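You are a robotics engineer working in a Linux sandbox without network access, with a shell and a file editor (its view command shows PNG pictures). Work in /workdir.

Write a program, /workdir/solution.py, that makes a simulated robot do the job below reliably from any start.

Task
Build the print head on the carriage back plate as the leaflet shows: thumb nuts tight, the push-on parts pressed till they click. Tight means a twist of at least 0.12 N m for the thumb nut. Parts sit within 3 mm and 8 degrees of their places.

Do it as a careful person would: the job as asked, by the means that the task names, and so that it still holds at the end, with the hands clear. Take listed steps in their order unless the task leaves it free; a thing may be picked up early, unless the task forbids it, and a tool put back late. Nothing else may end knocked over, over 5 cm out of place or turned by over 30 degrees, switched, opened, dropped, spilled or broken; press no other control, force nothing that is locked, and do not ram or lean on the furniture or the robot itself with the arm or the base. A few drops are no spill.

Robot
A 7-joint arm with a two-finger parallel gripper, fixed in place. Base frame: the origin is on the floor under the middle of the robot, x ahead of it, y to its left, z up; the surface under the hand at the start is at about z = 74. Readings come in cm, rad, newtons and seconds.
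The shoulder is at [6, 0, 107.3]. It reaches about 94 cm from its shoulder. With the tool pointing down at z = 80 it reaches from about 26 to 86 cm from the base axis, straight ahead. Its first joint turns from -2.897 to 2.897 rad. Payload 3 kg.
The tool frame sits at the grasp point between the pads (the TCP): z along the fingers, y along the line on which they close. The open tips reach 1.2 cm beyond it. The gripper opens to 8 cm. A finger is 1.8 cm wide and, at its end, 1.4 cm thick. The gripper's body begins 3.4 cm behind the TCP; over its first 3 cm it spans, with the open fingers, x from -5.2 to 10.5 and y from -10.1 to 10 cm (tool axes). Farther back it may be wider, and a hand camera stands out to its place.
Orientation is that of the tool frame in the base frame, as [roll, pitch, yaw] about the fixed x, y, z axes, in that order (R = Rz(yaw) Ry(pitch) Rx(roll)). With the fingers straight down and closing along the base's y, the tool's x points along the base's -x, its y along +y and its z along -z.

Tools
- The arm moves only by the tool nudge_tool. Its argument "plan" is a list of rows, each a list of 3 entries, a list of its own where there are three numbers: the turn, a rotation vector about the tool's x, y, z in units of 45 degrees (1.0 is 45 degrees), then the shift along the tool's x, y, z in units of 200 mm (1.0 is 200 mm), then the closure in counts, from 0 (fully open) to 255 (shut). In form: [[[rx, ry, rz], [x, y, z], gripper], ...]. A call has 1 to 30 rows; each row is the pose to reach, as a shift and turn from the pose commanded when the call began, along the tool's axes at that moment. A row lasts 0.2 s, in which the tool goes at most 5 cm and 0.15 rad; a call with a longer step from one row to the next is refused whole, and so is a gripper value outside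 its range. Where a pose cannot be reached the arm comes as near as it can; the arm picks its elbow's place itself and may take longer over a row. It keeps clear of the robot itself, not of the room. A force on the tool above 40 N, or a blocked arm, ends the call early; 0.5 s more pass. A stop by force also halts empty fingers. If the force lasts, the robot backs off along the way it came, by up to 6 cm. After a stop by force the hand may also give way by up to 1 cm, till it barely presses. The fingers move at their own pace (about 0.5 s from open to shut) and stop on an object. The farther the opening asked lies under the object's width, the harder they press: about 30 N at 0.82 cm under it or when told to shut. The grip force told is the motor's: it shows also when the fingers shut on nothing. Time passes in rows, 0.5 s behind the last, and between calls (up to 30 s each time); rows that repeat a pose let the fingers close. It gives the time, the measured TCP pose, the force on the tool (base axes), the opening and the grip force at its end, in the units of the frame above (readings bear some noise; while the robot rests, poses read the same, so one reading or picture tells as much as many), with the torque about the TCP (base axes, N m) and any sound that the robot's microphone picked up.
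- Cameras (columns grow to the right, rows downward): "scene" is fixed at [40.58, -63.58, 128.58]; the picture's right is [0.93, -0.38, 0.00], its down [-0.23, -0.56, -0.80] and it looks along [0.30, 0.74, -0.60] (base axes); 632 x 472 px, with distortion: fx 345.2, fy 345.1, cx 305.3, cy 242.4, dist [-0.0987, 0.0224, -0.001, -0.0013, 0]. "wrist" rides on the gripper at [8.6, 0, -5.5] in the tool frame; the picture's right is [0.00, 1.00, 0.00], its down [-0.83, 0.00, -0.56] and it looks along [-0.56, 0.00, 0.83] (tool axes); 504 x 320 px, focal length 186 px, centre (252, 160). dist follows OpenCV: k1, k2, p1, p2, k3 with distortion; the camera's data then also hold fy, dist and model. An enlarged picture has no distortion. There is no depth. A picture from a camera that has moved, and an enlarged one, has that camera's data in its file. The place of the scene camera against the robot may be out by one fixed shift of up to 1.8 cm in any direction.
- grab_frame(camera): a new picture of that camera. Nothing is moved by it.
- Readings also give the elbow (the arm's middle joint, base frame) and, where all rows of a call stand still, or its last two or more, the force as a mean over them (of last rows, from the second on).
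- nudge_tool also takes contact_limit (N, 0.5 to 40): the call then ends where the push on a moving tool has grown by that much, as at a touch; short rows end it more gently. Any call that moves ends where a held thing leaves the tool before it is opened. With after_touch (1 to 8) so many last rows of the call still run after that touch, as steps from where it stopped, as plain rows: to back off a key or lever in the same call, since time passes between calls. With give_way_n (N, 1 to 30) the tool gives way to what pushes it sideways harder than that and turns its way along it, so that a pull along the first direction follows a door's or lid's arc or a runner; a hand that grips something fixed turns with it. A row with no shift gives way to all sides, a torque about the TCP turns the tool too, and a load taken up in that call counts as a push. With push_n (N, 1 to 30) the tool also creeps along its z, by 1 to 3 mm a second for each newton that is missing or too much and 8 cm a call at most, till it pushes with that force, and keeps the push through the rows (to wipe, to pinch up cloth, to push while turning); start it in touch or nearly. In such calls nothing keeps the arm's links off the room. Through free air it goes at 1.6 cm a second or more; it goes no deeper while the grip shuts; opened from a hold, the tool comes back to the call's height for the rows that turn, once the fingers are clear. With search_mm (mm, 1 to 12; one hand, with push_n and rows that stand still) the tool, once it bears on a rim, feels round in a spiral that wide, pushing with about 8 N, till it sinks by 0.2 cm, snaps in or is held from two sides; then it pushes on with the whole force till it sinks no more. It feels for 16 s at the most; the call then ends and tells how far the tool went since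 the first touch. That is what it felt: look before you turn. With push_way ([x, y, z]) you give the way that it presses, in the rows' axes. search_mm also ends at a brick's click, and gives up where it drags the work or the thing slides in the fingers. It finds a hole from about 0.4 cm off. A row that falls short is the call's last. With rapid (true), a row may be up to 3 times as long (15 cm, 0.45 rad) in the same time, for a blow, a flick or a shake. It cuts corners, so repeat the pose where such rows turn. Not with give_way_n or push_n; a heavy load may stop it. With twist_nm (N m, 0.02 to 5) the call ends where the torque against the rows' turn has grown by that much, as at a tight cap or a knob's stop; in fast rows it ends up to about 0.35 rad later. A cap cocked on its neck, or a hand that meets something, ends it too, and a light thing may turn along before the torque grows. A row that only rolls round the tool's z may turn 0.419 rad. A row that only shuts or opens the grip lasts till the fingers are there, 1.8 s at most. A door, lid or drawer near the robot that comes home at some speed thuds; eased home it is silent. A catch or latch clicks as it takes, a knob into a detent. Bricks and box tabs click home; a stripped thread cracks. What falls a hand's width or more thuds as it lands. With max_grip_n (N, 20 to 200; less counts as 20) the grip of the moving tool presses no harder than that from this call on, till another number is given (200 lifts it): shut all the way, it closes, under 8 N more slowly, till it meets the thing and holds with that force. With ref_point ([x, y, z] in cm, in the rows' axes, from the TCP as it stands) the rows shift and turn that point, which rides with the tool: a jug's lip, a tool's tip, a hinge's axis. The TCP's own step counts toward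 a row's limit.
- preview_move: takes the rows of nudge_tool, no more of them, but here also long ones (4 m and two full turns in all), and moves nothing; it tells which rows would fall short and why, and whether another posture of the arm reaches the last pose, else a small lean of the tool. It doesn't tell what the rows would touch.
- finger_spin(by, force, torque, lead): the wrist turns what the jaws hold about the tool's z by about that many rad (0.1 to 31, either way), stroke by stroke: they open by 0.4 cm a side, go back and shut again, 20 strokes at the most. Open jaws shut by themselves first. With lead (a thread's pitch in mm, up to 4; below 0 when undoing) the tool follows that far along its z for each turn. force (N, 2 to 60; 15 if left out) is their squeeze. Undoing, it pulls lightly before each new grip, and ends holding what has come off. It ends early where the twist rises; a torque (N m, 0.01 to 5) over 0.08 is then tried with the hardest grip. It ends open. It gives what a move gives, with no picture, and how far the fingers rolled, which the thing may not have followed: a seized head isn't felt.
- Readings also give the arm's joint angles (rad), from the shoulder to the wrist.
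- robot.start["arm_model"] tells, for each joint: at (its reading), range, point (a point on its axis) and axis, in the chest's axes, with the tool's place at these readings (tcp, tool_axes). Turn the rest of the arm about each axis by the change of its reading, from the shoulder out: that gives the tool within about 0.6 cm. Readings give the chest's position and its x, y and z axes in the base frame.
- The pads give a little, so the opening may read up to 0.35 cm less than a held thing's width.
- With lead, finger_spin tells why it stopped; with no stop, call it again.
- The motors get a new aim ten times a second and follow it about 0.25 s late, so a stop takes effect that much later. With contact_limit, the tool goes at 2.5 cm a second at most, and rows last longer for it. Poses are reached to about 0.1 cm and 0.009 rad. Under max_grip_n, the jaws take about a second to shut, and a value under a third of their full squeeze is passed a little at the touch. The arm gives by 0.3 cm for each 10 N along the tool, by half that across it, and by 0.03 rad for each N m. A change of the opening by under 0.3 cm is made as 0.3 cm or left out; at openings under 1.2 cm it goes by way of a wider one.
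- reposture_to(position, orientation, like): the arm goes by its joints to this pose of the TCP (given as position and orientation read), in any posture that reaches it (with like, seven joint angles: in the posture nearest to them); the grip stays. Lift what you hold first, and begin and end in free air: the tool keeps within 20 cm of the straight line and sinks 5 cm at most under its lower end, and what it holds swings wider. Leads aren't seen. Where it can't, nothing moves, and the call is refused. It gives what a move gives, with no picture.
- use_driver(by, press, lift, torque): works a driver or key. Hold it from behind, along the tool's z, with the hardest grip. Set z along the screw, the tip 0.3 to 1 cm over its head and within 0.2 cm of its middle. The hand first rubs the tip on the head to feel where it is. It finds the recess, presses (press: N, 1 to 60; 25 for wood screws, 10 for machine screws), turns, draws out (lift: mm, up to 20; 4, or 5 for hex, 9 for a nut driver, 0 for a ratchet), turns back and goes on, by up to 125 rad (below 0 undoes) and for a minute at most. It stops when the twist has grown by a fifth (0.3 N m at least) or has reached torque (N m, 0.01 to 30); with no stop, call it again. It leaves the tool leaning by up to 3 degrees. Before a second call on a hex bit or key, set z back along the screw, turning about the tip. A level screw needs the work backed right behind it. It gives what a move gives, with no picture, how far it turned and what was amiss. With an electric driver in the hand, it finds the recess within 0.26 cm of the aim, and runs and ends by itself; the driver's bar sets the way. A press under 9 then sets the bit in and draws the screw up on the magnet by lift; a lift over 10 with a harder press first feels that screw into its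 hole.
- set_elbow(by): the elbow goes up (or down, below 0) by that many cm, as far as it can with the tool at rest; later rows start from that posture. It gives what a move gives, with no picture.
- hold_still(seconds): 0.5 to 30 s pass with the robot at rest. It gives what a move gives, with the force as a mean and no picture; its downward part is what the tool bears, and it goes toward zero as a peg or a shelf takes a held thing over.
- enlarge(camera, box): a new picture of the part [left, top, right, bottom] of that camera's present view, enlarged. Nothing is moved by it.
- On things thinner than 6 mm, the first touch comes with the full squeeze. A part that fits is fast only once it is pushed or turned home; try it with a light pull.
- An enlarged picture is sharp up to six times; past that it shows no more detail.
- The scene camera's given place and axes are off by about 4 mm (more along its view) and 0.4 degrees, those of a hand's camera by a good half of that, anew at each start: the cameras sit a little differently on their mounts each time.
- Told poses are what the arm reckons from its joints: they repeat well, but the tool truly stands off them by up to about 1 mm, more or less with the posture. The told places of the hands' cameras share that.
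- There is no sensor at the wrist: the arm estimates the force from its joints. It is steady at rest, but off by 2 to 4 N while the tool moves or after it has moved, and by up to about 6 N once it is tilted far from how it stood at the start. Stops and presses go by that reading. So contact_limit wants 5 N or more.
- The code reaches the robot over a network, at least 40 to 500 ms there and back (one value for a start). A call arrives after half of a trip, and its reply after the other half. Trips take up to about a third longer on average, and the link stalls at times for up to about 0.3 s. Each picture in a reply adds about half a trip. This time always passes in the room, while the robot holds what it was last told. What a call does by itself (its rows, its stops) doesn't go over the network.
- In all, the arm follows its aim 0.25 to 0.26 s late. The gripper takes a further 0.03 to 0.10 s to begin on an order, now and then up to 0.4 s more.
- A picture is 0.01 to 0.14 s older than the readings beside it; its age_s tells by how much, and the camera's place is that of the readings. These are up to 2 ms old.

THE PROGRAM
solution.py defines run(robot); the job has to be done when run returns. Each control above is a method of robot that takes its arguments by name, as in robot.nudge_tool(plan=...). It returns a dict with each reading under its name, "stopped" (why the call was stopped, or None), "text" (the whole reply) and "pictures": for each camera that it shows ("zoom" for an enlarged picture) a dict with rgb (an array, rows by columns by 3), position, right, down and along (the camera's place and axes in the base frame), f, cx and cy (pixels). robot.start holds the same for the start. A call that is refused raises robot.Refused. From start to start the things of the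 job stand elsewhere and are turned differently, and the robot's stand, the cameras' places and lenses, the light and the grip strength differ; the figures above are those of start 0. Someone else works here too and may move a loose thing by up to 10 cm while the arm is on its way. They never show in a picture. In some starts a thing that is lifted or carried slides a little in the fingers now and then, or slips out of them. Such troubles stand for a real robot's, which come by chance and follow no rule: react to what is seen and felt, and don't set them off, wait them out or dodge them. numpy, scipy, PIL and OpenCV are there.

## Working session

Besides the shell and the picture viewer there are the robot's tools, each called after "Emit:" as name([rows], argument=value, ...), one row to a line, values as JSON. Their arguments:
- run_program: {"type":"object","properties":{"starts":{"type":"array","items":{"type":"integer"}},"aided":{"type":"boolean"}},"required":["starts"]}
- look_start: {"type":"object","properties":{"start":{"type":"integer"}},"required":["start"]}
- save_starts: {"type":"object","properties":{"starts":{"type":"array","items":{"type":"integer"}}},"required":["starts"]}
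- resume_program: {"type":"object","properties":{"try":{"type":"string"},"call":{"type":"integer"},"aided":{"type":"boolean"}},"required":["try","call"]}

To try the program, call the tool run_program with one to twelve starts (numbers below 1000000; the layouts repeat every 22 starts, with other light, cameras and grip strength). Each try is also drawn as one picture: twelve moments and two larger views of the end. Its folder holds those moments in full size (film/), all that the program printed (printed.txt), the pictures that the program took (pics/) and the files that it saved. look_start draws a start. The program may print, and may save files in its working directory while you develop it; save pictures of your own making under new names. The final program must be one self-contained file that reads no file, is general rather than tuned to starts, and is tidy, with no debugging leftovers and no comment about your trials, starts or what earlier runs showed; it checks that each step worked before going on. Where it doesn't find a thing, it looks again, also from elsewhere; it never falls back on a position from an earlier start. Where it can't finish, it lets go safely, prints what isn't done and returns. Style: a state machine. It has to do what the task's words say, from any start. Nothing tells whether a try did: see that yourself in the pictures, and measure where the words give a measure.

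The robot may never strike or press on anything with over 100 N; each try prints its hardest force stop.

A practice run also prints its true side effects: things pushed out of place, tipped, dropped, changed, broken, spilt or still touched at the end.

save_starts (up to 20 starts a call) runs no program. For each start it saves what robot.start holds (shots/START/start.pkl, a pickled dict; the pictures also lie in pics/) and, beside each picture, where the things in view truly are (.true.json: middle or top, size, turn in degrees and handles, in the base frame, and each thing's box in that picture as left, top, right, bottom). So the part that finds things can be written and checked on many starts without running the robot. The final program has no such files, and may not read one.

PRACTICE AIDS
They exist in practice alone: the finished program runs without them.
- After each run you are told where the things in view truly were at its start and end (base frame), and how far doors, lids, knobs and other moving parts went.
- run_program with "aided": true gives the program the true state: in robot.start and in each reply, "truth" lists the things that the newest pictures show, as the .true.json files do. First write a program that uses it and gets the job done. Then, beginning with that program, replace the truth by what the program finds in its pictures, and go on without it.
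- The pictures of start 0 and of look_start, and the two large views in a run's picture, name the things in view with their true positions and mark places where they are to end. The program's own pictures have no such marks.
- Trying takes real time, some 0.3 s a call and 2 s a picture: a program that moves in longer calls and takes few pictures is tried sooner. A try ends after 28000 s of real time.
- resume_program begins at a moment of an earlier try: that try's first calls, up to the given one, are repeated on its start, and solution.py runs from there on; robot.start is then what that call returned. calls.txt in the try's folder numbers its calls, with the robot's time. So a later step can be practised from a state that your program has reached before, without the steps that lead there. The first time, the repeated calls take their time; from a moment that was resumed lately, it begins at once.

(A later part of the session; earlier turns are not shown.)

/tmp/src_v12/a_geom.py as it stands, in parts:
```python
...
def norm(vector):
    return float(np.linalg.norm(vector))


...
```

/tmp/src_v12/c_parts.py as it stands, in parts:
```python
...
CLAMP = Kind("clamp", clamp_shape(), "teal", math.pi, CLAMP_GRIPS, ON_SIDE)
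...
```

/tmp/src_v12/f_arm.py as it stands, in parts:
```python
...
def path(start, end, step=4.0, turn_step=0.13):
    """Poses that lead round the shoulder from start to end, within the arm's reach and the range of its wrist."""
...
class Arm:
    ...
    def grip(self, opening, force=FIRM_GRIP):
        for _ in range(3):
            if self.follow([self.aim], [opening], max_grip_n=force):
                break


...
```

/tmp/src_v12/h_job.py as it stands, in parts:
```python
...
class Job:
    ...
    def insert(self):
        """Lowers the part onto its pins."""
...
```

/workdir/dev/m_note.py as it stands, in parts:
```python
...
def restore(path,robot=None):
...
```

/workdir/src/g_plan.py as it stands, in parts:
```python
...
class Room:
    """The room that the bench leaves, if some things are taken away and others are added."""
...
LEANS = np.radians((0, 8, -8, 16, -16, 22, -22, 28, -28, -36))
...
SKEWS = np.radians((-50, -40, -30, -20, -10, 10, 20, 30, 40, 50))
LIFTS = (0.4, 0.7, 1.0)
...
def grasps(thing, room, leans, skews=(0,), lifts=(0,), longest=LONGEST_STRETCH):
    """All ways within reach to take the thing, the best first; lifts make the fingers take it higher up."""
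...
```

```bash
cd /workdir && cat src/f_arm.py; cat dev/t_rel.py
```

```text
# ----------------------------------------------------------------------------------------------
# The arm and its hand camera
# ----------------------------------------------------------------------------------------------

SHOULDER = np.array([6.0, 0.0, 107.3])
DOWN = turn(Y, math.pi)
FULL_OPENING = 8.0
ROLL_MIDDLE = 0.785
LONGEST_STRETCH = 70.3  # with some travel left in the elbow
FULL_STRETCH = 71.5
GIVE = 0.03  # cm for each N along the fingers
FIRM_GRIP = 100  # N; more than the fingers have, but they close slowly under any limit


def tool_pose(position, heading, lean=0.0):
    """Fingers down, the camera looking along the heading; a lean above zero lowers the camera's side."""
    return pose(position, Z * heading) @ turn(Y, -lean) @ DOWN


def polar(position):
    x, y = position[:2] - SHOULDER[:2]
    return np.array([math.hypot(x, y), math.atan2(y, x), position[2]])


def from_polar(radius, azimuth, z):
    return np.array([SHOULDER[0] + radius * math.cos(azimuth), radius * math.sin(azimuth), z])


def wrist_roll(tool):
    """How far the last joint stands from the middle of its range."""
    return wrap(math.atan2(-tool[0, 1], tool[1, 1]) - polar(tool[:3, 3])[1] - ROLL_MIDDLE)


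def stretch(tool):
    """How far the upper arm and the forearm have to span."""
    wrist = tool[:3, 3] - 20.7 * tool[:3, 2] - SHOULDER
    along = wrist @ tool[:3, 2]
    return math.hypot(along, norm(wrist - along * tool[:3, 2]) - 8.8)


def overlean(tool):
    """By how much the fingers point farther outward than they can without the wrist flipping over."""
    radius, azimuth, _ = polar(tool[:3, 3])
    return math.atan2(tool[:3, 2] @ direction(azimuth), max(-tool[2, 2], 0.3)) - max(0.05, 0.0127 * radius - 0.36)


def in_reach(tool, longest=LONGEST_STRETCH):
    """Whether the arm gets there with some travel left in its joints."""
    return 22 < stretch(tool) < longest and abs(wrist_roll(tool)) < 2.55 and overlean(tool) < 0


def path(start, end, step=4.0, turn_step=0.13):
    """Poses that lead round the shoulder from start to end, within the arm's reach and the range of its wrist."""
    first, last = polar(start[:3, 3]), polar(end[:3, 3])
    swing = wrist_roll(end) + last[1] - wrist_roll(start) - first[1]
    rest = rotvec_of(turn(Z, -swing) @ end @ inverse(start))
    longest, farthest = max(LONGEST_STRETCH, stretch(start), stretch(end)), max(0, overlean(start), overlean(end))

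    def on_the_way(done):
        tool = turn(Z, done * swing) @ pose(rotvec=done * rest) @ start
        radius, azimuth, z = first + done * (last - first)
        tool[:3, 3] = from_polar(radius, azimuth, z)
        tool = pose(rotvec=direction(azimuth + math.pi / 2) * max(overlean(tool) - farthest, 0)) @ tool
        tool[:3, 3] = from_polar(radius, azimuth, z)
        tool[:3, 3] = from_polar(radius - max(stretch(tool) - longest, 0), azimuth, z)
        return tool

    length = norm((last - first) * (1, max(first[0], last[0]), 1))
    count = max(1, math.ceil(length / step), math.ceil((abs(swing) + norm(rest)) / turn_step))
    poses, done, ahead = [start], 0.0, list(np.arange(count, 0, -1) / count)
    while ahead:
        tool = on_the_way(ahead[-1])
        change = twist_between(poses[-1], tool)
        if norm(change[:3]) > 1.2 * step or norm(change[3:]) > 1.08 * turn_step:
            ahead.append((done + ahead[-1]) / 2)
        else:
            done = ahead.pop()
            poses.append(tool)
    return poses[1:]


class Arm:
    """Moves to poses of the base frame. The robot takes steps from its commanded pose, which aim keeps track of."""

    def __init__(self, robot):
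        self.robot = robot
        self.asked_opening = FULL_OPENING
        self._read(robot.start)
        self.aim = self.tool

    def _read(self, reply):
        self.reply = reply
        self.tool = pose(reply["position"], Rotation.from_euler("xyz", reply["orientation"]).as_rotvec())
        self.opening = reply["gripper_width"]
        self.stopped = bool(reply["stopped"])
        self.fell_short = "out of reach" in reply["text"]
        self.clicked = any(sound in str(reply.get("heard")) for sound in ("snap", "click"))

    def follow(self, poses, openings=None, **options):
        """Runs one row for each pose; tells whether it got through all of them."""
        openings = openings or [self.asked_opening] * len(poses)
        steps = [inverse(self.aim) @ frame for frame in poses]
        rows = [
            [(rotvec_of(step) / (math.pi / 4)).tolist(), (step[:3, 3] / 20).tolist(), closure_for(opening)]
            for step, opening in zip(steps, openings)
        ]
        self._read(self.robot.nudge_tool(plan=rows, **options))
        self.asked_opening = openings[-1]
        through = not (self.stopped or self.fell_short)
        self.aim = poses[-1] if through else self.tool
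        return through

    def move(self, target, opening=None):
        """Goes through free air; tells whether it arrived."""
        poses = path(self.aim, target)
        for first in range(0, len(poses), 22):
            some = poses[first : first + 22]
            through = self.follow(some, None if opening is None else [opening] * len(some))
            error = twist_between(some[-1], self.tool)
            if not through or norm(error[:3]) > 0.6 or norm(error[3:]) > 0.05:
                self.aim = self.tool
                return False
        self.aim = nudged(self.aim, error * np.where(np.abs(error) > 0.15, 1, 0.3))
        return True

    def untwist(self):
        """Goes back to the usual posture, high over the bench, if the arm has wound itself up; tells whether it had."""
        joints = self.reply["joint angles"]
        if abs(joints[2]) < 2.3 and abs(joints[4]) < 2 and joints[5] > -0.4:
            return False
        self.rise(max(TABLE + 30 - self.tool[2, 3], 0))
        azimuth = polar(self.tool[:3, 3])[1]
        tool = tool_pose(from_polar(46, azimuth, TABLE + 38), azimuth + ROLL_MIDDLE)
        angles = Rotation.from_matrix(tool[:3, :3]).as_euler("xyz").tolist()
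        usual = [azimuth, -0.3, 0, 2.2, 0, 1.1, 0]
        try:
            self._read(self.robot.reposture_to(position=tool[:3, 3].tolist(), orientation=angles, like=usual))
            self.aim = self.tool
        except self.robot.Refused:
            self.move(tool)
        return True

    def rise(self, height, opening=None):
        return self.move(shift(z=height) @ self.aim, opening)

    def descend(self, drops, limit, aside=(0, 0), up=Z):
        """Goes down in a straight line, a row for each of the drops; tells whether a touch or its reach ended that."""
        start = shift(*aside) @ self.aim
        through = self.follow([shift(*-drop * up) @ start for drop in drops], contact_limit=limit)
        if self.stopped:
            self.aim = shift(*up * ((self.tool - start)[:3, 3] @ up)) @ start
        return not through

    def press(self, force, rows=5):
        """Pushes down with a force and eases off again; tells whether something clicked."""
        start = self.aim
        self.follow([start] * rows, push_n=force)
        clicked, reached = self.clicked, shift(z=self.tool[2, 3] - start[2, 3]) @ start
        self.aim = shift(z=-GIVE * max(self.reply["ft_force"][2], 0)) @ reached
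        self.follow([reached])
        return clicked or self.clicked

    def grip(self, opening, force=FIRM_GRIP):
        for _ in range(3):
            if self.follow([self.aim], [opening], max_grip_n=force):
                break


def closure_for(opening):
    return int(np.clip(round(255 * (1 - opening / FULL_OPENING)), 0, 255))


class Eye:
    def __init__(self, robot, arm):
        self.robot = robot
        self.arm = arm
        self.whole = robot.start["pictures"]["wrist"]
        self.told_mount = inverse(arm.tool) @ camera_pose(self.whole)
        self.mount = self.told_mount

    def _picture(self, data):
        fingers = (finger_shape(self.arm.opening), inverse(self.mount))
        return Picture(data, self.arm.tool, self.mount, [fingers])

    def wide(self):
        return self._picture(self.robot.grab_frame(camera="wrist")["pictures"]["wrist"])

    def enlarged(self, centre, zoom):
        size = np.array(self.whole["rgb"].shape[1::-1])
        half = size / 2 / np.clip(zoom, 1.01, 6)
        centre = np.clip(centre, half + 0.01, size - half - 0.01)
        box = np.concatenate([centre - half, centre + half]).tolist()
        return self._picture(self.robot.enlarge(camera="wrist", box=box)["pictures"]["zoom"])

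    def on(self, points, margin=0.4):
        """A picture that just holds the points, with a margin in cm."""
        whole = Picture(self.whole, self.arm.tool, self.mount)
        pixels = whole.project(points) + 0.5
        border = margin * whole.focal / norm(np.mean(points, axis=0) - whole.camera[:3, 3])
        low, high = pixels.min(axis=0) - border, pixels.max(axis=0) + border
        return self.enlarged((low + high) / 2, (whole.size / (high - low)).min())

    def calibrate(self):
        """Finds where the camera truly sits from how it sees the fingers; tells whether that worked."""
        fingers = finger_shape(FULL_OPENING)
        tips = [apply(self.arm.tool, fingers.points[fingers.points[:, 1] * side > 0]) for side in SIDES]
        sights = [(self.on(points, 0.8), fingers) for points in tips]
        for picture, _ in sights:
            picture.blockers = []

        def frames_of(state):
            return [inverse(nudged(self.told_mount, state))] * len(sights)

        offsets = lattice(0.08, (0.96, 0.96, 0.96))
        turned = -offsets @ self.told_mount[:3, :3]
        scores = sum(picture.match(fingers, inverse(self.told_mount), turned, 0.05) for picture, _ in sights)
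        start = (*offsets[scores.argmax()], 0, 0, 0)
        fit = fit_edges(sights, frames_of, [0.3] * 3 + [0.003] * 3, start, (7, 5, 3, 2, 2))
        self.mount = nudged(self.told_mount, fit.state)
        return fit.share > 0.68

    def refine(self, pictures, shape, frame):
        """Fits a thing and the camera's place on the hand together to pictures from several sides."""

        def frames_of(state):
            place, mount = nudged(frame, state[:6]), nudged(self.mount, state[6:])
            return [inverse(picture.tool @ mount) @ place for picture in pictures]

        spreads = (1, 1, 0.3, 0.002, 0.002, 0.2, 0.01, 0.01, 0.01, 0.002, 0.002, 0.002)
        fit = fit_edges([(picture, shape) for picture in pictures], frames_of, spreads, reaches=(10, 8, 6, 4, 3, 2, 2))
        fit.frame = nudged(frame, fit.state[:6])
        if fit.share > 0.6:
            self.mount = nudged(self.mount, fit.state[6:])
        return fit
import sys,re,pickle,glob
sys.path.insert(0,'/workdir/dev'); from tools import *
src=open('/workdir/solution.py').read().replace("_LOG=open('log.txt','w')","_LOG=None"); exec(src)
np.set_printoptions(precision=2,suppress=True,linewidth=200)
def pic(run,n):
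    d=_load(f'/workdir/runs/{run}/n{n:03d}.pkl'); p=Picture(d,d['tool'],inverse(d['tool'])@d['camera'])
    o=_objects(); p.blockers=[(o[k] if k else finger_shape(d['opening']),f) for k,f in d['blockers']]
    return p,d
def replies(run):
    out=[]
    for blk in open(f'/workdir/runs/{run}/replies.txt').read().split('#')[1:]:
        g=lambda k:eval(re.search(r'^'+k+r': (.*)',blk,re.M).group(1))
        out.append(dict(head=blk.split('\n')[0],t=g('time_s'),p=np.array(g('position')),o=g('orientation'),f=np.array(g('ft_force')),w=g('gripper_width'),text=blk))
    return out
if __name__=='__main__':
  for run in sys.argv[1:]:
    R=replies(run); held=None
    for line in open(f'/workdir/runs/{run}/log.txt'):
        w=line.split()
        if w[1]=='held': held=int(w[-1][1:])
        if w[1]=='CHECK' and w[2] in('spacer','wheel'):
            ph,dh=pic(run,held); pc,dc=pic(run,int(w[-1][1:]))
            hold=inverse(ph.tool)@dh['things'][0][1]
            kind={k.name:k for k in KINDS}[w[2]]
            i=max(i for i,r in enumerate(R) if r['t']<=float(w[0])+.5)
            dtool=R[i-1]['p']-R[i]['p']; rel=shift(*dtool)@pc.tool
            f=fit_pose([pc],kind.shape,dc['things'][0][1],(1,1,1,.01,.01,.01),(3,2,2))
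            start=dc['things'][0][1].copy(); start[2,3]=(rel@hold)[2,3]
            g=fit_pose([pc],kind.shape,start,(1,1,.001,.01,.01,.01),(5,3,2,2))
            print(run,w[2],'hold',hold[:3,3],'free',(inverse(rel)@f.frame)[:3,3]-hold[:3,3],'zfix',(inverse(rel)@g.frame)[:3,3]-hold[:3,3],'head %.2f'%math.atan2(-rel[0,1],rel[1,1]),R[i-1]['f'],R[i-2]['f'],R[i-1]['p']-R[i-2]['p'])
```

```bash
cd /workdir && cat > /tmp/t229.py <<'EOF'
import sys; sys.path.insert(0,'/workdir/dev')
from t_rel import *
job=restore('runs/052_start229/state445.z')
b=job['bench'] if isinstance(job,dict) else job.bench
t=[x for x in b.loose if x.kind is CLAMP][0]
print(t.middle,t.up,t.frame)
room=Room(b,[t])
import itertools
for skews,lifts in (((0,),(0,)),((0,),LIFTS),(SKEWS,(0,))):
    gs=grasps(t,room,LEANS,skews,lifts)
    print(len(gs))
    for g in sorted(gs,key=lambda g:-g.room)[:8]: print(g.grip.axis,g.grip.point,round(g.heading,2),round(g.lean,2),round(g.skew,2),round(g.room,2),g.tool[:3,2])
EOF
python3 /tmp/t229.py; grep -n "def restore" -A22 dev/m_note.py
```

```text
[30.98 61.55 79.37] [0.6  0.37 0.71] [[ 0.52  0.6  -0.61 31.76]
 [-0.85  0.37 -0.37 62.03]
 [ 0.    0.71  0.7  78.47]
 [ 0.    0.    0.    1.  ]]
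10
[0. 0. 1.] (1.7, 0, 1.29) -4.17 0.49 0 -0.92 [-0.77  0.08 -0.63]
[0. 0. 1.] (1.7, 0, 1.29) -4.17 0.38 0 -0.97 [-0.75 -0.02 -0.66]
[1. 0. 0.] (0, 0, 1.6) 0.55 0.49 0 -1.16 [-0.25 -0.15 -0.96]
[1. 0. 0.] (0, 0, 1.6) -2.6 -0.49 0 -1.16 [-0.25 -0.15 -0.96]
[1. 0. 0.] (0, 0, 1.6) -2.6 -0.63 0 -1.23 [-0.13 -0.08 -0.99]
[1. 0. 0.] (0, 0, 1.6) 0.55 0.38 0 -1.37 [-0.33 -0.2  -0.92]
[1. 0. 0.] (0, 0, 1.6) -2.6 -0.38 0 -1.37 [-0.33 -0.2  -0.92]
[1. 0. 0.] (0, 0, 1.6) 0.55 0.28 0 -1.55 [-0.41 -0.25 -0.88]
10
[0. 0. 1.] (1.7, 0, 1.29) -4.17 0.38 0 -0.6 [-0.75 -0.02 -0.66]
[0. 0. 1.] (1.7, 0, 1.29) -4.17 0.49 0 -0.64 [-0.77  0.08 -0.63]
[1. 0. 0.] (0, 0, 1.6) 0.55 0.49 0 -0.79 [-0.25 -0.15 -0.96]
[1. 0. 0.] (0, 0, 1.6) -2.6 -0.49 0 -0.79 [-0.25 -0.15 -0.96]
[1. 0. 0.] (0, 0, 1.6) -2.6 -0.63 0 -0.9 [-0.13 -0.08 -0.99]
[1. 0. 0.] (0, 0, 1.6) 0.55 0.38 0 -0.97 [-0.33 -0.2  -0.92]
[1. 0. 0.] (0, 0, 1.6) -2.6 -0.38 0 -0.97 [-0.33 -0.2  -0.92]
[1. 0. 0.] (0, 0, 1.6) 0.55 0.28 0 -0.98 [-0.41 -0.25 -0.88]
24
[0. 0. 1.] (1.7, 0, 1.29) -4.52 0.49 -0.35 -0.36 [-0.66  0.11 -0.74]
[0. 0. 1.] (1.7, 0, 1.29) -4.52 0.38 -0.35 -0.46 [-0.66  0.01 -0.75]
[0. 0. 1.] (1.7, 0, 1.29) -4.52 0.28 -0.35 -0.57 [-0.66 -0.1  -0.75]
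[1. 0. 0.] (0, 0, 1.6) -2.42 -0.63 0.17 -0.8 [-0.19  0.   -0.98]
[0. 0. 1.] (1.7, 0, 1.29) -4.34 0.49 -0.17 -0.9 [-0.72  0.1  -0.68]
[1. 0. 0.] (0, 0, 1.6) 0.72 0.49 0.17 -0.9 [-0.29 -0.08 -0.95]
[1. 0. 0.] (0, 0, 1.6) -2.42 -0.49 0.17 -0.9 [-0.29 -0.08 -0.95]
[1. 0. 0.] (0, 0, 1.6) 0.72 0.38 0.17 -0.97 [-0.37 -0.15 -0.92]
73:def restore(path,robot=None):
74-    import io,zlib
75-    objs={**_objects(),'robot':robot,**{'C'+c.__name__:c for c in _CLASSES}}
76-    class U(_pk.Unpickler):
77-        def persistent_load(s,k): return objs[k]
78-    job=U(io.BytesIO(zlib.decompress(open(path,'rb').read()))).load()
79-    job.bench.grid=Bench(job.bench.holder.frame).grid
80-    for k,v in vars(Bench(job.bench.holder.frame)).items(): job.bench.__dict__.setdefault(k,v)
81-    return job
82-class _Spy:
83-    def __init__(s,r): s._r=r; s.start=r.start; s.Refused=r.Refused; s.f=open('replies.txt','w')
84-    def __getattr__(s,name):
85-        def call(**k):
86-            job=_JOB[0]; cut=None
87-            if DROPS and name=='nudge_tool' and job.hold is not None and 'contact_limit' not in k and len(k['plan'])>2 and _sys._getframe(4).f_code.co_name=='carry' and job.steps.index(job.step) not in _DROPPED:
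88-                if not _RNG: _RNG.append(np.random.default_rng(int(abs(s.start['position'][0])*1000)+int(_tm.time())))
89-                g=_RNG[0]; _DROPPED.add(job.steps.index(job.step))
90-                if g.random()<DROPS and (DROP_KINDS is None or job.step.kind.name in DROP_KINDS):
91-                    rel=[apply(inverse(job.bench.holder.frame)@job.arm.aim,np.array(row[1])*20) for row in k['plan']]
92-                    on=[i for i,p in enumerate(rel) if abs(p[0])<8.5+job.step.kind.radius*.5 and abs(p[1]-.5)<5+job.step.kind.radius*.5]
93-                    cut=int(g.choice(on[:max(1,len(on)-1)])) if on and g.random()<ON_JIG else int(g.integers(len(rel)))
94-                    rows=(k['plan']+k['plan'][-1:]*2)[:cut+3]; wide=closure_for(job.arm.opening+0.5)
95-                    _CALLS[0]+=1; s._r.nudge_tool(plan=[[a,b,wide if i>=cut else c] for i,(a,b,c) in enumerate(rows)])
```

```bash
cd /workdir && python3 dev/final.py && cmp solution.py /tmp/solution_v12.py && echo same; grep -nE "note\(|checkpoint|SKIP_NUTS|open\(|DROPS" solution.py | head; wc -l solution.py
```

```text
2422 lines
unused ['_', '__init__', '__post_init__']
undefined {'refusal'}
same
2421 solution.py
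```

Emit:
run_program(starts=[218,219,240,241,248,249,250,251,252,253], aided=false)

```text
start 218: the program ran to its end; ended at 935 s after 565 calls; force stops 0; side effects: none; picture: runs/053_start218/film.png
truly, at the start (base frame, cm): carriage wheel middle [50.9, 62.2, 74.5], turned -137.0 degrees; carriage wheel middle [19.7, 63.9, 74.5], turned -31.0 degrees; carriage wheel middle [46.5, 65.8, 74.5], turned 174.0 degrees; carriage wheel middle [28.8, 40.6, 74.5], turned -31.0 degrees; carriage front plate middle [44.4, 27.9, 75.4], turned -152.0 degrees; hot end middle [55.6, 57.5, 75.1], turned 124.0 degrees; hot end fan middle [38.7, 40.6, 74.5], turned -13.0 degrees; thumb nut middle [38.4, 78.5, 74.6], turned -116.0 degrees; thumb nut middle [33.8, 71.0, 74.6], turned 7.0 degrees; thumb nut middle [22.0, 51.1, 74.6], turned -93.0 degrees; thumb nut middle [30.2, 83.8, 74.6], turned 3.0 degrees; hot end clamp middle [45.3, 59.6, 74.5], turned -57.0 degrees; fan shroud middle [23.5, 37.3, 76.3], turned -172.0 degrees; fan guard middle [29.4, 64.7, 74.4], turned 41.0 degrees; yellow air duct middle [58.4, 40.4, 75.1], turned -173.0 degrees; green air duct middle [63.3, 52.5, 75.1], turned 4.0 degrees
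truly, at the end (base frame, cm): carriage front plate middle [38.2, 54.5, 78.4], turned -45.0 degrees; hot end middle [38.6, 55.0, 79.2], turned -46.0 degrees; hot end fan middle [38.6, 54.9, 81.5], turned 45.0 degrees; thumb nut middle [40.4, 48.8, 78.8], turned -153.0 degrees; thumb nut middle [43.9, 53.7, 78.8], turned -27.0 degrees; thumb nut middle [32.5, 56.7, 78.8], turned -108.0 degrees; thumb nut middle [37.4, 60.2, 78.8], turned -177.0 degrees; hot end clamp middle [40.6, 56.9, 79.4], turned 135.0 degrees; fan shroud middle [38.6, 54.9, 80.4], turned 135.0 degrees; fan guard middle [38.6, 54.9, 82.4], turned 45.0 degrees; yellow air duct middle [34.4, 53.7, 79.2], turned -45.0 degrees; green air duct middle [37.4, 50.7, 79.2], turned -45.0 degrees; carriage back plate middle [38.6, 54.8, 76.7], turned -45.0 degrees; print head leaflet middle [60.4, 76.6, 87.3], turned -45.0 degrees
The print head is built.

start 219: the program ran to its end; ended at 974 s after 592 calls; force stops 0; side effects: none; picture: runs/053_start219/film.png
truly, at the start (base frame, cm): wheel spacer middle [47.9, 12.1, 74.5], turned -85.0 degrees; carriage wheel middle [73.3, 12.6, 74.5], turned 156.0 degrees; carriage wheel middle [73.5, 31.4, 74.5], turned 137.0 degrees; wheel spacer middle [50.4, 6.9, 74.5], turned -143.0 degrees; carriage wheel middle [52.7, 26.6, 74.5], turned -69.0 degrees; wheel spacer middle [71.3, -13.0, 74.5], turned 48.0 degrees; carriage wheel middle [76.4, 26.4, 74.5], turned 178.0 degrees; carriage front plate middle [57.2, -3.5, 75.4], turned -89.0 degrees; hot end middle [70.0, 4.8, 75.1], turned -73.0 degrees; hot end fan middle [46.0, 23.3, 74.5], turned 34.0 degrees; thumb nut middle [52.4, 14.4, 74.6], turned 85.0 degrees; thumb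 nut middle [78.3, 16.7, 74.6], turned 48.0 degrees; thumb nut middle [61.3, 26.1, 74.7], turned 4.0 degrees; thumb nut middle [70.9, 23.7, 74.6], turned 9.0 degrees; hot end clamp middle [78.4, 1.9, 74.5], turned 64.0 degrees; fan shroud middle [68.9, -3.5, 76.3], turned 100.0 degrees
truly, at the end (base frame, cm): carriage wheel middle [58.1, 10.9, 76.5], turned 126.0 degrees; carriage front plate middle [60.6, 16.6, 78.4], turned -90.0 degrees; hot end middle [61.3, 16.6, 79.2], turned -90.0 degrees; hot end fan middle [61.2, 16.5, 81.5], turned 90.0 degrees; thumb nut middle [58.1, 22.1, 78.8], turned 160.0 degrees; thumb nut middle [64.1, 21.1, 78.8], turned 94.0 degrees; thumb nut middle [58.1, 10.9, 78.8], turned -56.0 degrees; thumb nut middle [64.1, 11.9, 78.8], turned 83.0 degrees; hot end clamp middle [63.9, 16.6, 79.4], turned -90.0 degrees; fan shroud middle [61.1, 16.6, 80.4], turned -90.0 degrees; fan guard middle [61.1, 16.6, 82.4], turned 0.0 degrees; yellow air duct middle [57.3, 18.7, 79.2], turned -90.0 degrees; green air duct middle [57.3, 14.4, 79.2], turned -90.0 degrees; carriage back plate middle [61.1, 16.5, 76.7], turned -90.0 degrees; print head leaflet middle [91.9, 16.5, 87.3], turned -90.0 degrees; fan cover middle [61.5, -22.5, 76.9], turned -180.0 degrees
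The print head is built.

start 240: the program ran to its end; ended at 1046 s after 599 calls; force stops 0; side effects: none; picture: runs/053_start240/film.png
truly, at the start (base frame, cm): wheel spacer middle [50.1, 48.2, 74.5], turned 135.0 degrees; carriage wheel middle [50.9, 62.2, 74.5], turned -137.0 degrees; wheel spacer middle [40.2, 66.4, 74.5], turned 51.0 degrees; carriage wheel middle [19.7, 63.9, 74.5], turned -31.0 degrees; wheel spacer middle [57.8, 52.1, 74.5], turned 135.0 degrees; carriage wheel middle [46.5, 65.8, 74.5], turned 174.0 degrees; wheel spacer middle [45.0, 45.1, 74.5], turned 51.0 degrees; carriage wheel middle [28.8, 40.6, 74.5], turned -31.0 degrees; carriage front plate middle [44.4, 27.9, 75.4], turned -152.0 degrees; hot end middle [55.6, 57.5, 75.1], turned 124.0 degrees; hot end fan middle [38.7, 40.6, 74.5], turned -13.0 degrees; thumb nut middle [38.4, 78.5, 74.6], turned -116.0 degrees; thumb nut middle [33.8, 71.0, 74.6], turned 7.0 degrees; thumb nut middle [22.0, 51.1, 74.6], turned -93.0 degrees; thumb nut middle [30.2, 83.8, 74.6], turned 3.0 degrees; hot end clamp middle [45.3, 59.6, 74.5], turned -57.0 degrees
truly, at the end (base frame, cm): carriage front plate middle [38.2, 54.4, 78.4], turned -45.0 degrees; hot end middle [38.6, 54.8, 79.2], turned -45.0 degrees; hot end fan middle [38.5, 54.7, 81.5], turned 45.0 degrees; thumb nut middle [40.4, 48.8, 78.8], turned 171.0 degrees; thumb nut middle [43.9, 53.7, 78.8], turned -22.0 degrees; thumb nut middle [32.5, 56.7, 78.8], turned -107.0 degrees; thumb nut middle [37.4, 60.2, 78.8], turned -176.0 degrees; hot end clamp middle [40.5, 56.8, 79.4], turned -45.0 degrees; fan shroud middle [38.5, 54.8, 80.4], turned 135.0 degrees; fan guard middle [38.5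, 54.8, 82.4], turned 45.0 degrees; yellow air duct middle [34.3, 53.6, 79.2], turned -45.0 degrees; green air duct middle [37.4, 50.6, 79.2], turned -45.0 degrees; carriage back plate middle [38.6, 54.8, 76.7], turned -45.0 degrees; print head leaflet middle [60.4, 76.6, 87.3], turned -45.0 degrees; fan cover middle [66.5, 27.6, 76.9], turned -135.0 degrees
The print head is built.

start 241: the program ran to its end; ended at 955 s after 577 calls; force stops 0; side effects: none; picture: runs/053_start241/film.png
truly, at the start (base frame, cm): wheel spacer middle [47.9, 12.1, 74.5], turned -85.0 degrees; carriage wheel middle [73.3, 12.6, 74.5], turned 156.0 degrees; wheel spacer middle [55.7, 32.0, 74.5], turned -19.0 degrees; carriage wheel middle [73.5, 31.4, 74.5], turned 137.0 degrees; wheel spacer middle [50.4, 6.9, 74.5], turned -143.0 degrees; carriage wheel middle [52.7, 26.6, 74.5], turned -69.0 degrees; wheel spacer middle [71.3, -13.0, 74.5], turned 48.0 degrees; carriage wheel middle [76.4, 26.4, 74.5], turned 178.0 degrees; carriage front plate middle [57.2, -3.5, 75.4], turned -89.0 degrees; hot end middle [70.0, 4.8, 75.1], turned -73.0 degrees; hot end fan middle [46.0, 23.3, 74.5], turned 34.0 degrees; thumb nut middle [52.4, 14.4, 74.6], turned 85.0 degrees; thumb nut middle [78.3, 16.7, 74.6], turned 48.0 degrees; thumb nut middle [61.3, 26.1, 74.7], turned 4.0 degrees; thumb nut middle [70.9, 23.7, 74.6], turned 9.0 degrees; hot end clamp middle [78.4, 1.9, 74.5], turned 64.0 degrees
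truly, at the end (base frame, cm): carriage wheel middle [58.1, 10.9, 76.5], turned -113.0 degrees; carriage front plate middle [60.6, 16.5, 78.4], turned -90.0 degrees; hot end middle [61.3, 16.5, 79.2], turned -90.0 degrees; hot end fan middle [61.1, 16.5, 81.5], turned 90.0 degrees; thumb nut middle [64.1, 11.9, 78.8], turned 135.0 degrees; thumb nut middle [64.1, 21.1, 78.8], turned 93.0 degrees; thumb nut middle [58.1, 10.9, 78.8], turned -46.0 degrees; thumb nut middle [58.1, 22.1, 78.8], turned 99.0 degrees; hot end clamp middle [63.9, 16.5, 79.4], turned -90.0 degrees; fan shroud middle [61.1, 16.5, 80.4], turned -90.0 degrees; fan guard middle [61.1, 16.5, 82.4], turned 0.0 degrees; yellow air duct middle [57.3, 18.7, 79.2], turned -90.0 degrees; green air duct middle [57.3, 14.4, 79.2], turned -90.0 degrees; carriage back plate middle [61.1, 16.5, 76.7], turned -90.0 degrees; print head leaflet middle [91.9, 16.5, 87.3], turned -90.0 degrees; fan cover middle [61.5, -22.5, 76.9], turned -180.0 degrees
The print head is built.

start 248: the program ran to its end; ended at 995 s after 619 calls; force stops 0; side effects: none; picture: runs/053_start248/film.png
truly, at the start (base frame, cm): carriage wheel middle [26.6, 53.0, 74.5], turned 20.0 degrees; wheel spacer middle [28.1, 63.2, 74.5], turned -32.0 degrees; carriage wheel middle [24.5, 69.9, 74.5], turned -103.0 degrees; carriage wheel middle [42.1, 78.1, 74.5], turned 55.0 degrees; carriage wheel middle [29.3, 48.9, 74.5], turned -143.0 degrees; carriage front plate middle [52.7, 42.1, 75.4], turned -45.0 degrees; hot end middle [65.2, 59.8, 75.1], turned -125.0 degrees; hot end fan middle [41.1, 34.2, 74.5], turned -42.0 degrees; thumb nut middle [36.0, 70.2, 74.6], turned -2.0 degrees; thumb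 nut middle [45.2, 74.2, 74.6], turned 154.0 degrees; thumb nut middle [36.0, 48.8, 74.6], turned -130.0 degrees; thumb nut middle [52.7, 68.7, 74.6], turned 30.0 degrees; hot end clamp middle [56.5, 50.6, 74.5], turned -41.0 degrees; fan shroud middle [60.8, 54.9, 76.3], turned -180.0 degrees; fan guard middle [14.6, 57.9, 74.4], turned 151.0 degrees; yellow air duct middle [62.3, 34.3, 75.1], turned 4.0 degrees
truly, at the end (base frame, cm): carriage wheel middle [44.0, 52.3, 76.5], turned -146.0 degrees; carriage front plate middle [41.8, 58.0, 78.4], turned -45.0 degrees; hot end middle [42.3, 58.5, 79.2], turned -45.0 degrees; hot end fan middle [42.2, 58.4, 81.5], turned 45.0 degrees; thumb nut middle [47.5, 57.2, 78.8], turned 134.0 degrees; thumb nut middle [44.0, 52.3, 78.8], turned 4.0 degrees; thumb nut middle [41.0, 63.7, 78.8], turned -99.0 degrees; thumb nut middle [36.0, 60.2, 78.8], turned -135.0 degrees; hot end clamp middle [44.2, 60.4, 79.4], turned 135.0 degrees; fan shroud middle [42.2, 58.4, 80.4], turned 135.0 degrees; fan guard middle [42.2, 58.4, 82.4], turned 135.0 degrees; yellow air duct middle [38.0, 57.2, 79.2], turned -45.0 degrees; green air duct middle [41.0, 54.2, 79.2], turned -45.0 degrees; carriage back plate middle [42.1, 58.4, 76.7], turned -45.0 degrees; print head leaflet middle [60.6, 84.5, 87.3], turned -45.0 degrees; fan cover middle [70.0, 31.1, 76.9], turned -135.0 degrees
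The print head is built.

start 249: the program ran to its end; ended at 1061 s after 552 calls; force stops 0; side effects: none; picture: runs/053_start249/film.png
truly, at the start (base frame, cm): wheel spacer middle [32.1, 66.5, 74.5], turned -127.0 degrees; carriage wheel middle [34.1, 37.3, 74.5], turned 62.0 degrees; wheel spacer middle [51.8, 53.2, 74.5], turned 115.0 degrees; carriage wheel middle [27.1, 51.9, 74.5], turned -177.0 degrees; wheel spacer middle [24.2, 59.0, 74.5], turned -17.0 degrees; carriage wheel middle [28.2, 61.6, 74.5], turned -105.0 degrees; wheel spacer middle [32.3, 49.2, 74.5], turned 72.0 degrees; carriage wheel middle [37.0, 43.4, 74.5], turned -160.0 degrees; carriage front plate middle [51.0, 32.7, 75.4], turned -97.0 degrees; hot end middle [28.8, 35.4, 75.1], turned -137.0 degrees; hot end fan middle [30.2, 75.4, 74.5], turned 55.0 degrees; thumb nut middle [47.2, 45.5, 74.6], turned -78.0 degrees; thumb nut middle [33.7, 71.0, 74.6], turned -104.0 degrees; thumb nut middle [30.8, 40.7, 74.6], turned -83.0 degrees; thumb nut middle [44.0, 64.0, 74.6], turned -94.0 degrees; hot end clamp middle [70.5, 49.5, 74.5], turned -80.0 degrees
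truly, at the end (base frame, cm): carriage front plate middle [38.2, 54.6, 78.4], turned -45.0 degrees; hot end middle [38.6, 55.0, 79.2], turned -46.0 degrees; hot end fan middle [38.6, 54.9, 81.5], turned 45.0 degrees; thumb nut middle [37.4, 60.3, 78.8], turned -78.0 degrees; thumb nut middle [32.5, 56.7, 78.8], turned -135.0 degrees; thumb nut middle [43.9, 53.7, 78.8], turned -67.0 degrees; thumb nut middle [40.4, 48.8, 78.8], turned 161.0 degrees; hot end clamp middle [40.5, 56.9, 79.4], turned 135.0 degrees; fan shroud middle [38.6, 54.9, 80.4], turned -45.0 degrees; fan guard middle [38.6, 54.9, 82.4], turned -45.0 degrees; yellow air duct middle [34.3, 53.8, 79.2], turned -46.0 degrees; green air duct middle [37.4, 50.7, 79.2], turned -45.0 degrees; carriage back plate middle [38.5, 54.9, 76.7], turned -45.0 degrees; print head leaflet middle [57.9, 79.1, 87.3], turned -44.0 degrees; fan cover middle [66.5, 27.6, 76.9], turned -135.0 degrees
The print head is built.

start 250: the program ran to its end; ended at 872 s after 550 calls; force stops 0; side effects: none; picture: runs/053_start250/film.png
truly, at the start (base frame, cm): wheel spacer middle [60.8, 30.0, 74.5], turned 39.0 degrees; carriage wheel middle [48.7, 31.3, 74.5], turned 77.0 degrees; wheel spacer middle [56.7, 0.0, 74.5], turned -84.0 degrees; carriage wheel middle [65.2, 31.9, 74.5], turned 179.0 degrees; wheel spacer middle [61.6, 36.0, 74.5], turned -79.0 degrees; carriage wheel middle [64.7, 26.2, 74.5], turned 64.0 degrees; wheel spacer middle [52.4, 8.7, 74.5], turned 156.0 degrees; carriage wheel middle [69.4, 17.6, 74.5], turned -113.0 degrees; carriage front plate middle [58.0, -9.1, 75.4], turned -90.0 degrees; hot end middle [70.8, 6.2, 75.1], turned -51.0 degrees; hot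 end fan middle [76.1, 16.1, 74.5], turned 68.0 degrees; thumb nut middle [42.3, 26.5, 74.6], turned 16.0 degrees; thumb nut middle [35.4, 23.8, 74.6], turned 7.0 degrees; thumb nut middle [70.5, 24.7, 74.6], turned 72.0 degrees; thumb nut middle [44.6, 14.9, 74.6], turned -132.0 degrees; hot end clamp middle [78.5, 5.9, 74.5], turned 118.0 degrees
truly, at the end (base frame, cm): carriage wheel middle [58.0, 17.1, 76.5], turned 24.0 degrees; carriage front plate middle [60.6, 11.5, 78.4], turned -90.0 degrees; hot end middle [61.3, 11.5, 79.2], turned -90.0 degrees; hot end fan middle [61.2, 11.5, 81.5], turned 180.0 degrees; thumb nut middle [64.0, 6.9, 78.8], turned -13.0 degrees; thumb nut middle [58.0, 5.9, 78.8], turned -21.0 degrees; thumb nut middle [58.1, 17.1, 78.8], turned 57.0 degrees; thumb nut middle [64.1, 16.1, 78.8], turned -132.0 degrees; hot end clamp middle [63.9, 11.5, 79.4], turned 90.0 degrees; fan shroud middle [61.1, 11.5, 80.4], turned -91.0 degrees; fan guard middle [61.1, 11.5, 82.4], turned 89.0 degrees; yellow air duct middle [57.3, 13.7, 79.2], turned -90.0 degrees; green air duct middle [57.3, 9.3, 79.2], turned -90.0 degrees; carriage back plate middle [61.1, 11.5, 76.7], turned -90.0 degrees; print head leaflet middle [91.9, 11.5, 87.3], turned -90.0 degrees; fan cover middle [61.5, -27.5, 76.9], turned -180.0 degrees
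The print head is built.

start 251: the program ran to its end; ended at 1081 s after 614 calls; force stops 0; side effects: none; picture: runs/053_start251/film.png
truly, at the start (base frame, cm): wheel spacer middle [37.2, 65.3, 74.5], turned -30.0 degrees; carriage wheel middle [14.9, 64.3, 74.5], turned -125.0 degrees; wheel spacer middle [39.0, 58.5, 74.5], turned -11.0 degrees; carriage wheel middle [4.3, 48.6, 74.5], turned 23.0 degrees; wheel spacer middle [45.8, 68.9, 74.5], turned 128.0 degrees; carriage wheel middle [37.5, 49.0, 74.5], turned 139.0 degrees; wheel spacer middle [33.5, 52.2, 74.5], turned -117.0 degrees; carriage wheel middle [36.4, 72.9, 74.5], turned 60.0 degrees; carriage front plate middle [42.4, 40.9, 75.4], turned 42.0 degrees; hot end middle [20.4, 50.1, 75.1], turned 30.0 degrees; hot end fan middle [24.8, 83.5, 74.5], turned -87.0 degrees; thumb nut middle [14.8, 74.0, 74.6], turned 30.0 degrees; thumb nut middle [11.1, 77.5, 74.6], turned -108.0 degrees; thumb nut middle [40.9, 75.2, 74.6], turned -96.0 degrees; thumb nut middle [40.9, 68.3, 74.6], turned -25.0 degrees; hot end clamp middle [46.5, 61.3, 74.5], turned -101.0 degrees
truly, at the end (base frame, cm): carriage front plate middle [27.6, 65.1, 78.4], turned -45.0 degrees; hot end middle [28.0, 65.5, 79.2], turned -45.0 degrees; hot end fan middle [27.8, 65.4, 81.5], turned 135.0 degrees; thumb nut middle [33.3, 64.3, 78.8], turned 30.0 degrees; thumb nut middle [26.8, 70.8, 78.8], turned -123.0 degrees; thumb nut middle [29.8, 59.4, 78.8], turned 99.0 degrees; thumb nut middle [21.9, 67.3, 78.8], turned 35.0 degrees; hot end clamp middle [29.9, 67.4, 79.4], turned 135.0 degrees; fan shroud middle [27.9, 65.4, 80.4], turned 135.0 degrees; fan guard middle [27.9, 65.4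, 82.4], turned -135.0 degrees; yellow air duct middle [23.7, 64.3, 79.2], turned -45.0 degrees; green air duct middle [26.8, 61.2, 79.2], turned -45.0 degrees; carriage back plate middle [27.9, 65.5, 76.7], turned -45.0 degrees; print head leaflet middle [49.0, 86.5, 87.3], turned -46.0 degrees; fan cover middle [55.9, 38.2, 76.9], turned -135.0 degrees
The print head is built.

start 252: the program ran to its end; ended at 1201 s after 631 calls; force stops 0; side effects: none; picture: runs/053_start252/film.png
truly, at the start (base frame, cm): wheel spacer middle [3.4, 78.8, 74.5], turned 150.0 degrees; carriage wheel middle [6.7, 44.0, 74.5], turned 21.0 degrees; wheel spacer middle [-7.0, 60.8, 74.5], turned 29.0 degrees; carriage wheel middle [-10.5, 41.9, 74.5], turned 52.0 degrees; wheel spacer middle [22.2, 67.2, 74.5], turned -46.0 degrees; carriage wheel middle [7.6, 51.4, 74.5], turned -8.0 degrees; wheel spacer middle [18.7, 45.6, 74.5], turned 53.0 degrees; carriage wheel middle [-5.0, 76.0, 74.5], turned -171.0 degrees; carriage front plate middle [29.1, 57.3, 75.4], turned -1.0 degrees; hot end middle [30.1, 78.8, 75.1], turned -79.0 degrees; hot end fan middle [16.7, 52.3, 74.5], turned 71.0 degrees; thumb nut middle [-8.5, 53.3, 74.6], turned 5.0 degrees; thumb nut middle [18.1, 78.5, 74.6], turned 174.0 degrees; thumb nut middle [-8.0, 65.5, 74.6], turned -166.0 degrees; thumb nut middle [2.8, 39.2, 74.6], turned 67.0 degrees; hot end clamp middle [13.4, 71.9, 74.5], turned 173.0 degrees
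truly, at the end (base frame, cm): carriage front plate middle [8.6, 60.6, 78.4], turned 0.0 degrees; hot end middle [8.7, 61.3, 79.2], turned 1.0 degrees; hot end fan middle [8.6, 61.1, 81.5], turned 0.0 degrees; thumb nut middle [3.0, 58.1, 78.8], turned -8.0 degrees; thumb nut middle [14.2, 58.1, 78.8], turned -170.0 degrees; thumb nut middle [13.2, 64.1, 78.8], turned -180.0 degrees; thumb nut middle [4.0, 64.1, 78.8], turned 66.0 degrees; hot end clamp middle [8.6, 63.9, 79.4], turned 0.0 degrees; fan shroud middle [8.6, 61.1, 80.4], turned -180.0 degrees; fan guard middle [8.6, 61.1, 82.4], turned 0.0 degrees; yellow air duct middle [6.4, 57.3, 79.2], turned 0.0 degrees; green air duct middle [10.8, 57.3, 79.2], turned 0.0 degrees; carriage back plate middle [8.6, 61.1, 76.7], turned 0.0 degrees; print head leaflet middle [8.3, 92.0, 87.3], turned 0.0 degrees; fan cover middle [47.5, 61.5, 76.9], turned -90.0 degrees
The print head is built.

start 253: the program ran to its end; ended at 997 s after 552 calls; force stops 0; side effects: none; picture: runs/053_start253/film.png
truly, at the start (base frame, cm): carriage wheel middle [62.1, 45.7, 74.5], turned 43.0 degrees; carriage wheel middle [34.6, 31.5, 74.5], turned -15.0 degrees; wheel spacer middle [46.2, 33.4, 74.5], turned -67.0 degrees; carriage wheel middle [24.1, 49.4, 74.5], turned 172.0 degrees; wheel spacer middle [53.2, 52.4, 74.5], turned -141.0 degrees; carriage wheel middle [51.1, 57.3, 74.5], turned -5.0 degrees; carriage front plate middle [59.8, 27.9, 75.4], turned -45.0 degrees; hot end middle [44.3, 25.2, 75.1], turned -145.0 degrees; hot end fan middle [43.0, 74.1, 74.5], turned -99.0 degrees; thumb nut middle [66.0, 42.4, 74.6], turned -109.0 degrees; thumb nut middle [35.1, 42.3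, 74.6], turned -90.0 degrees; thumb nut middle [29.1, 43.7, 74.6], turned -109.0 degrees; hot end clamp middle [58.2, 51.7, 74.5], turned -120.0 degrees; fan shroud middle [76.7, 34.0, 76.3], turned 67.0 degrees; fan guard middle [47.1, 61.2, 74.4], turned -131.0 degrees; yellow air duct middle [69.8, 33.0, 75.1], turned -45.0 degrees
truly, at the end (base frame, cm): carriage front plate middle [48.9, 43.8, 78.4], turned -45.0 degrees; hot end middle [49.4, 44.3, 79.2], turned -45.0 degrees; hot end fan middle [49.3, 44.2, 81.5], turned -135.0 degrees; thumb nut middle [43.1, 46.0, 78.8], turned -78.0 degrees; thumb nut middle [48.1, 49.6, 78.8], turned 133.0 degrees; thumb nut middle [51.1, 38.1, 78.8], turned -45.0 degrees; thumb nut middle [54.6, 43.1, 78.8], turned -124.0 degrees; hot end clamp middle [51.3, 46.2, 79.4], turned 135.0 degrees; fan shroud middle [49.3, 44.2, 80.4], turned -45.0 degrees; fan guard middle [49.3, 44.2, 82.4], turned -45.0 degrees; yellow air duct middle [45.1, 43.0, 79.2], turned -45.0 degrees; green air duct middle [48.1, 40.0, 79.2], turned -45.0 degrees; carriage back plate middle [49.2, 44.2, 76.7], turned -45.0 degrees; print head leaflet middle [71.0, 66.0, 87.3], turned -45.0 degrees; fan cover middle [77.1, 17.0, 76.9], turned -135.0 degrees
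The print head is built.
```

```bash
cd /workdir && ls runs/053_start252 && head -5 runs/053_start252/calls.txt && for r in runs/053_start*; do echo $r $(wc -l < $r/calls.txt) $(grep -ciE "thud|left|slip|drop|lost" $r/calls.txt) ; cat $r/printed.txt; done
cat > /tmp/meas.py <<'EOF'
import numpy as np, math
# back plate (x,y,yaw); then plate, hot end, clamp, shroud, fan, guard, yellow, green; nuts
R={218:((38.6,54.8,-45),[(38.2,54.5),(38.6,55.0),(40.6,56.9),(38.6,54.9),(38.6,54.9),(38.6,54.9),(34.4,53.7),(37.4,50.7)]),
219:((61.1,16.5,-90),[(60.6,16.6),(61.3,16.6),(63.9,16.6),(61.1,16.6),(61.2,16.5),(61.1,16.6),(57.3,18.7),(57.3,14.4)]),
240:((38.6,54.8,-45),[(38.2,54.4),(38.6,54.8),(40.5,56.8),(38.5,54.8),(38.5,54.7),(38.5,54.8),(34.3,53.6),(37.4,50.6)]),
241:((61.1,16.5,-90),[(60.6,16.5),(61.3,16.5),(63.9,16.5),(61.1,16.5),(61.1,16.5),(61.1,16.5),(57.3,18.7),(57.3,14.4)]),
248:((42.1,58.4,-45),[(41.8,58.0),(42.3,58.5),(44.2,60.4),(42.2,58.4),(42.2,58.4),(42.2,58.4),(38.0,57.2),(41.0,54.2)]),
249:((38.5,54.9,-45),[(38.2,54.6),(38.6,55.0),(40.5,56.9),(38.6,54.9),(38.6,54.9),(38.6,54.9),(34.3,53.8),(37.4,50.7)]),
250:((61.1,11.5,-90),[(60.6,11.5),(61.3,11.5),(63.9,11.5),(61.1,11.5),(61.2,11.5),(61.1,11.5),(57.3,13.7),(57.3,9.3)]),
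251:((27.9,65.5,-45),[(27.6,65.1),(28.0,65.5),(29.9,67.4),(27.9,65.4),(27.8,65.4),(27.9,65.4),(23.7,64.3),(26.8,61.2)]),
252:((8.6,61.1,0),[(8.6,60.6),(8.7,61.3),(8.6,63.9),(8.6,61.1),(8.6,61.1),(8.6,61.1),(6.4,57.3),(10.8,57.3)]),
253:((49.2,44.2,-45),[(48.9,43.8),(49.4,44.3),(51.3,46.2),(49.3,44.2),(49.3,44.2),(49.3,44.2),(45.1,43.0),(48.1,40.0)])}
want=np.array([(0,-.5),(0,.13),(0,2.8),(0,0),(0,0),(0,0),(-2.175,-3.8),(2.175,-3.8)])
for k,((x,y,a),p) in R.items():
    c,s=math.cos(math.radians(a)),math.sin(math.radians(a))
    rel=(np.array(p)-(x,y))@np.array([[c,-s],[s,c]])
    print(k,(10*np.linalg.norm(rel-want,axis=1)).round(1))
EOF
python3 /tmp/meas.py
```

```text
calls.txt
film
film.png
pics
printed.txt
solution.py
1 0.9 s nudge_tool
2 1.3 s enlarge
3 1.8 s enlarge
4 2.6 s grab_frame
5 5.9 s nudge_tool
runs/053_start218 565 0
The print head is built.
runs/053_start219 592 0
The print head is built.
runs/053_start240 599 0
The print head is built.
runs/053_start241 577 0
The print head is built.
runs/053_start248 619 0
The print head is built.
runs/053_start249 552 0
The print head is built.
runs/053_start250 550 0
The print head is built.
runs/053_start251 614 0
The print head is built.
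runs/053_start252 631 0
The print head is built.
runs/053_start253 552 0
The print head is built.
218 [0.7 1.4 1.2 1.  1.  1.  0.6 1.3]
219 [1.  1.2 1.  1.  1.  1.  0.2 0.8]
240 [0.7 1.3 0.8 1.  1.4 1.  0.9 0.6]
241 [0.  0.7 0.  0.  0.  0.  0.2 0.8]
248 [0.7 1.1 1.2 1.  1.  1.  1.3 0.6]
249 [0.8 0.1 0.3 1.  1.  1.  0.6 0.6]
250 [0.  0.7 0.  0.  1.  0.  0.2 0.2]
251 [0.7 0.9 0.8 1.  1.4 1.  0.6 0.9]
252 [0.  1.2 0.  0.  0.  0.  0.2 0.3]
253 [0.7 1.1 1.2 1.  1.  1.  1.3 0.6]
```

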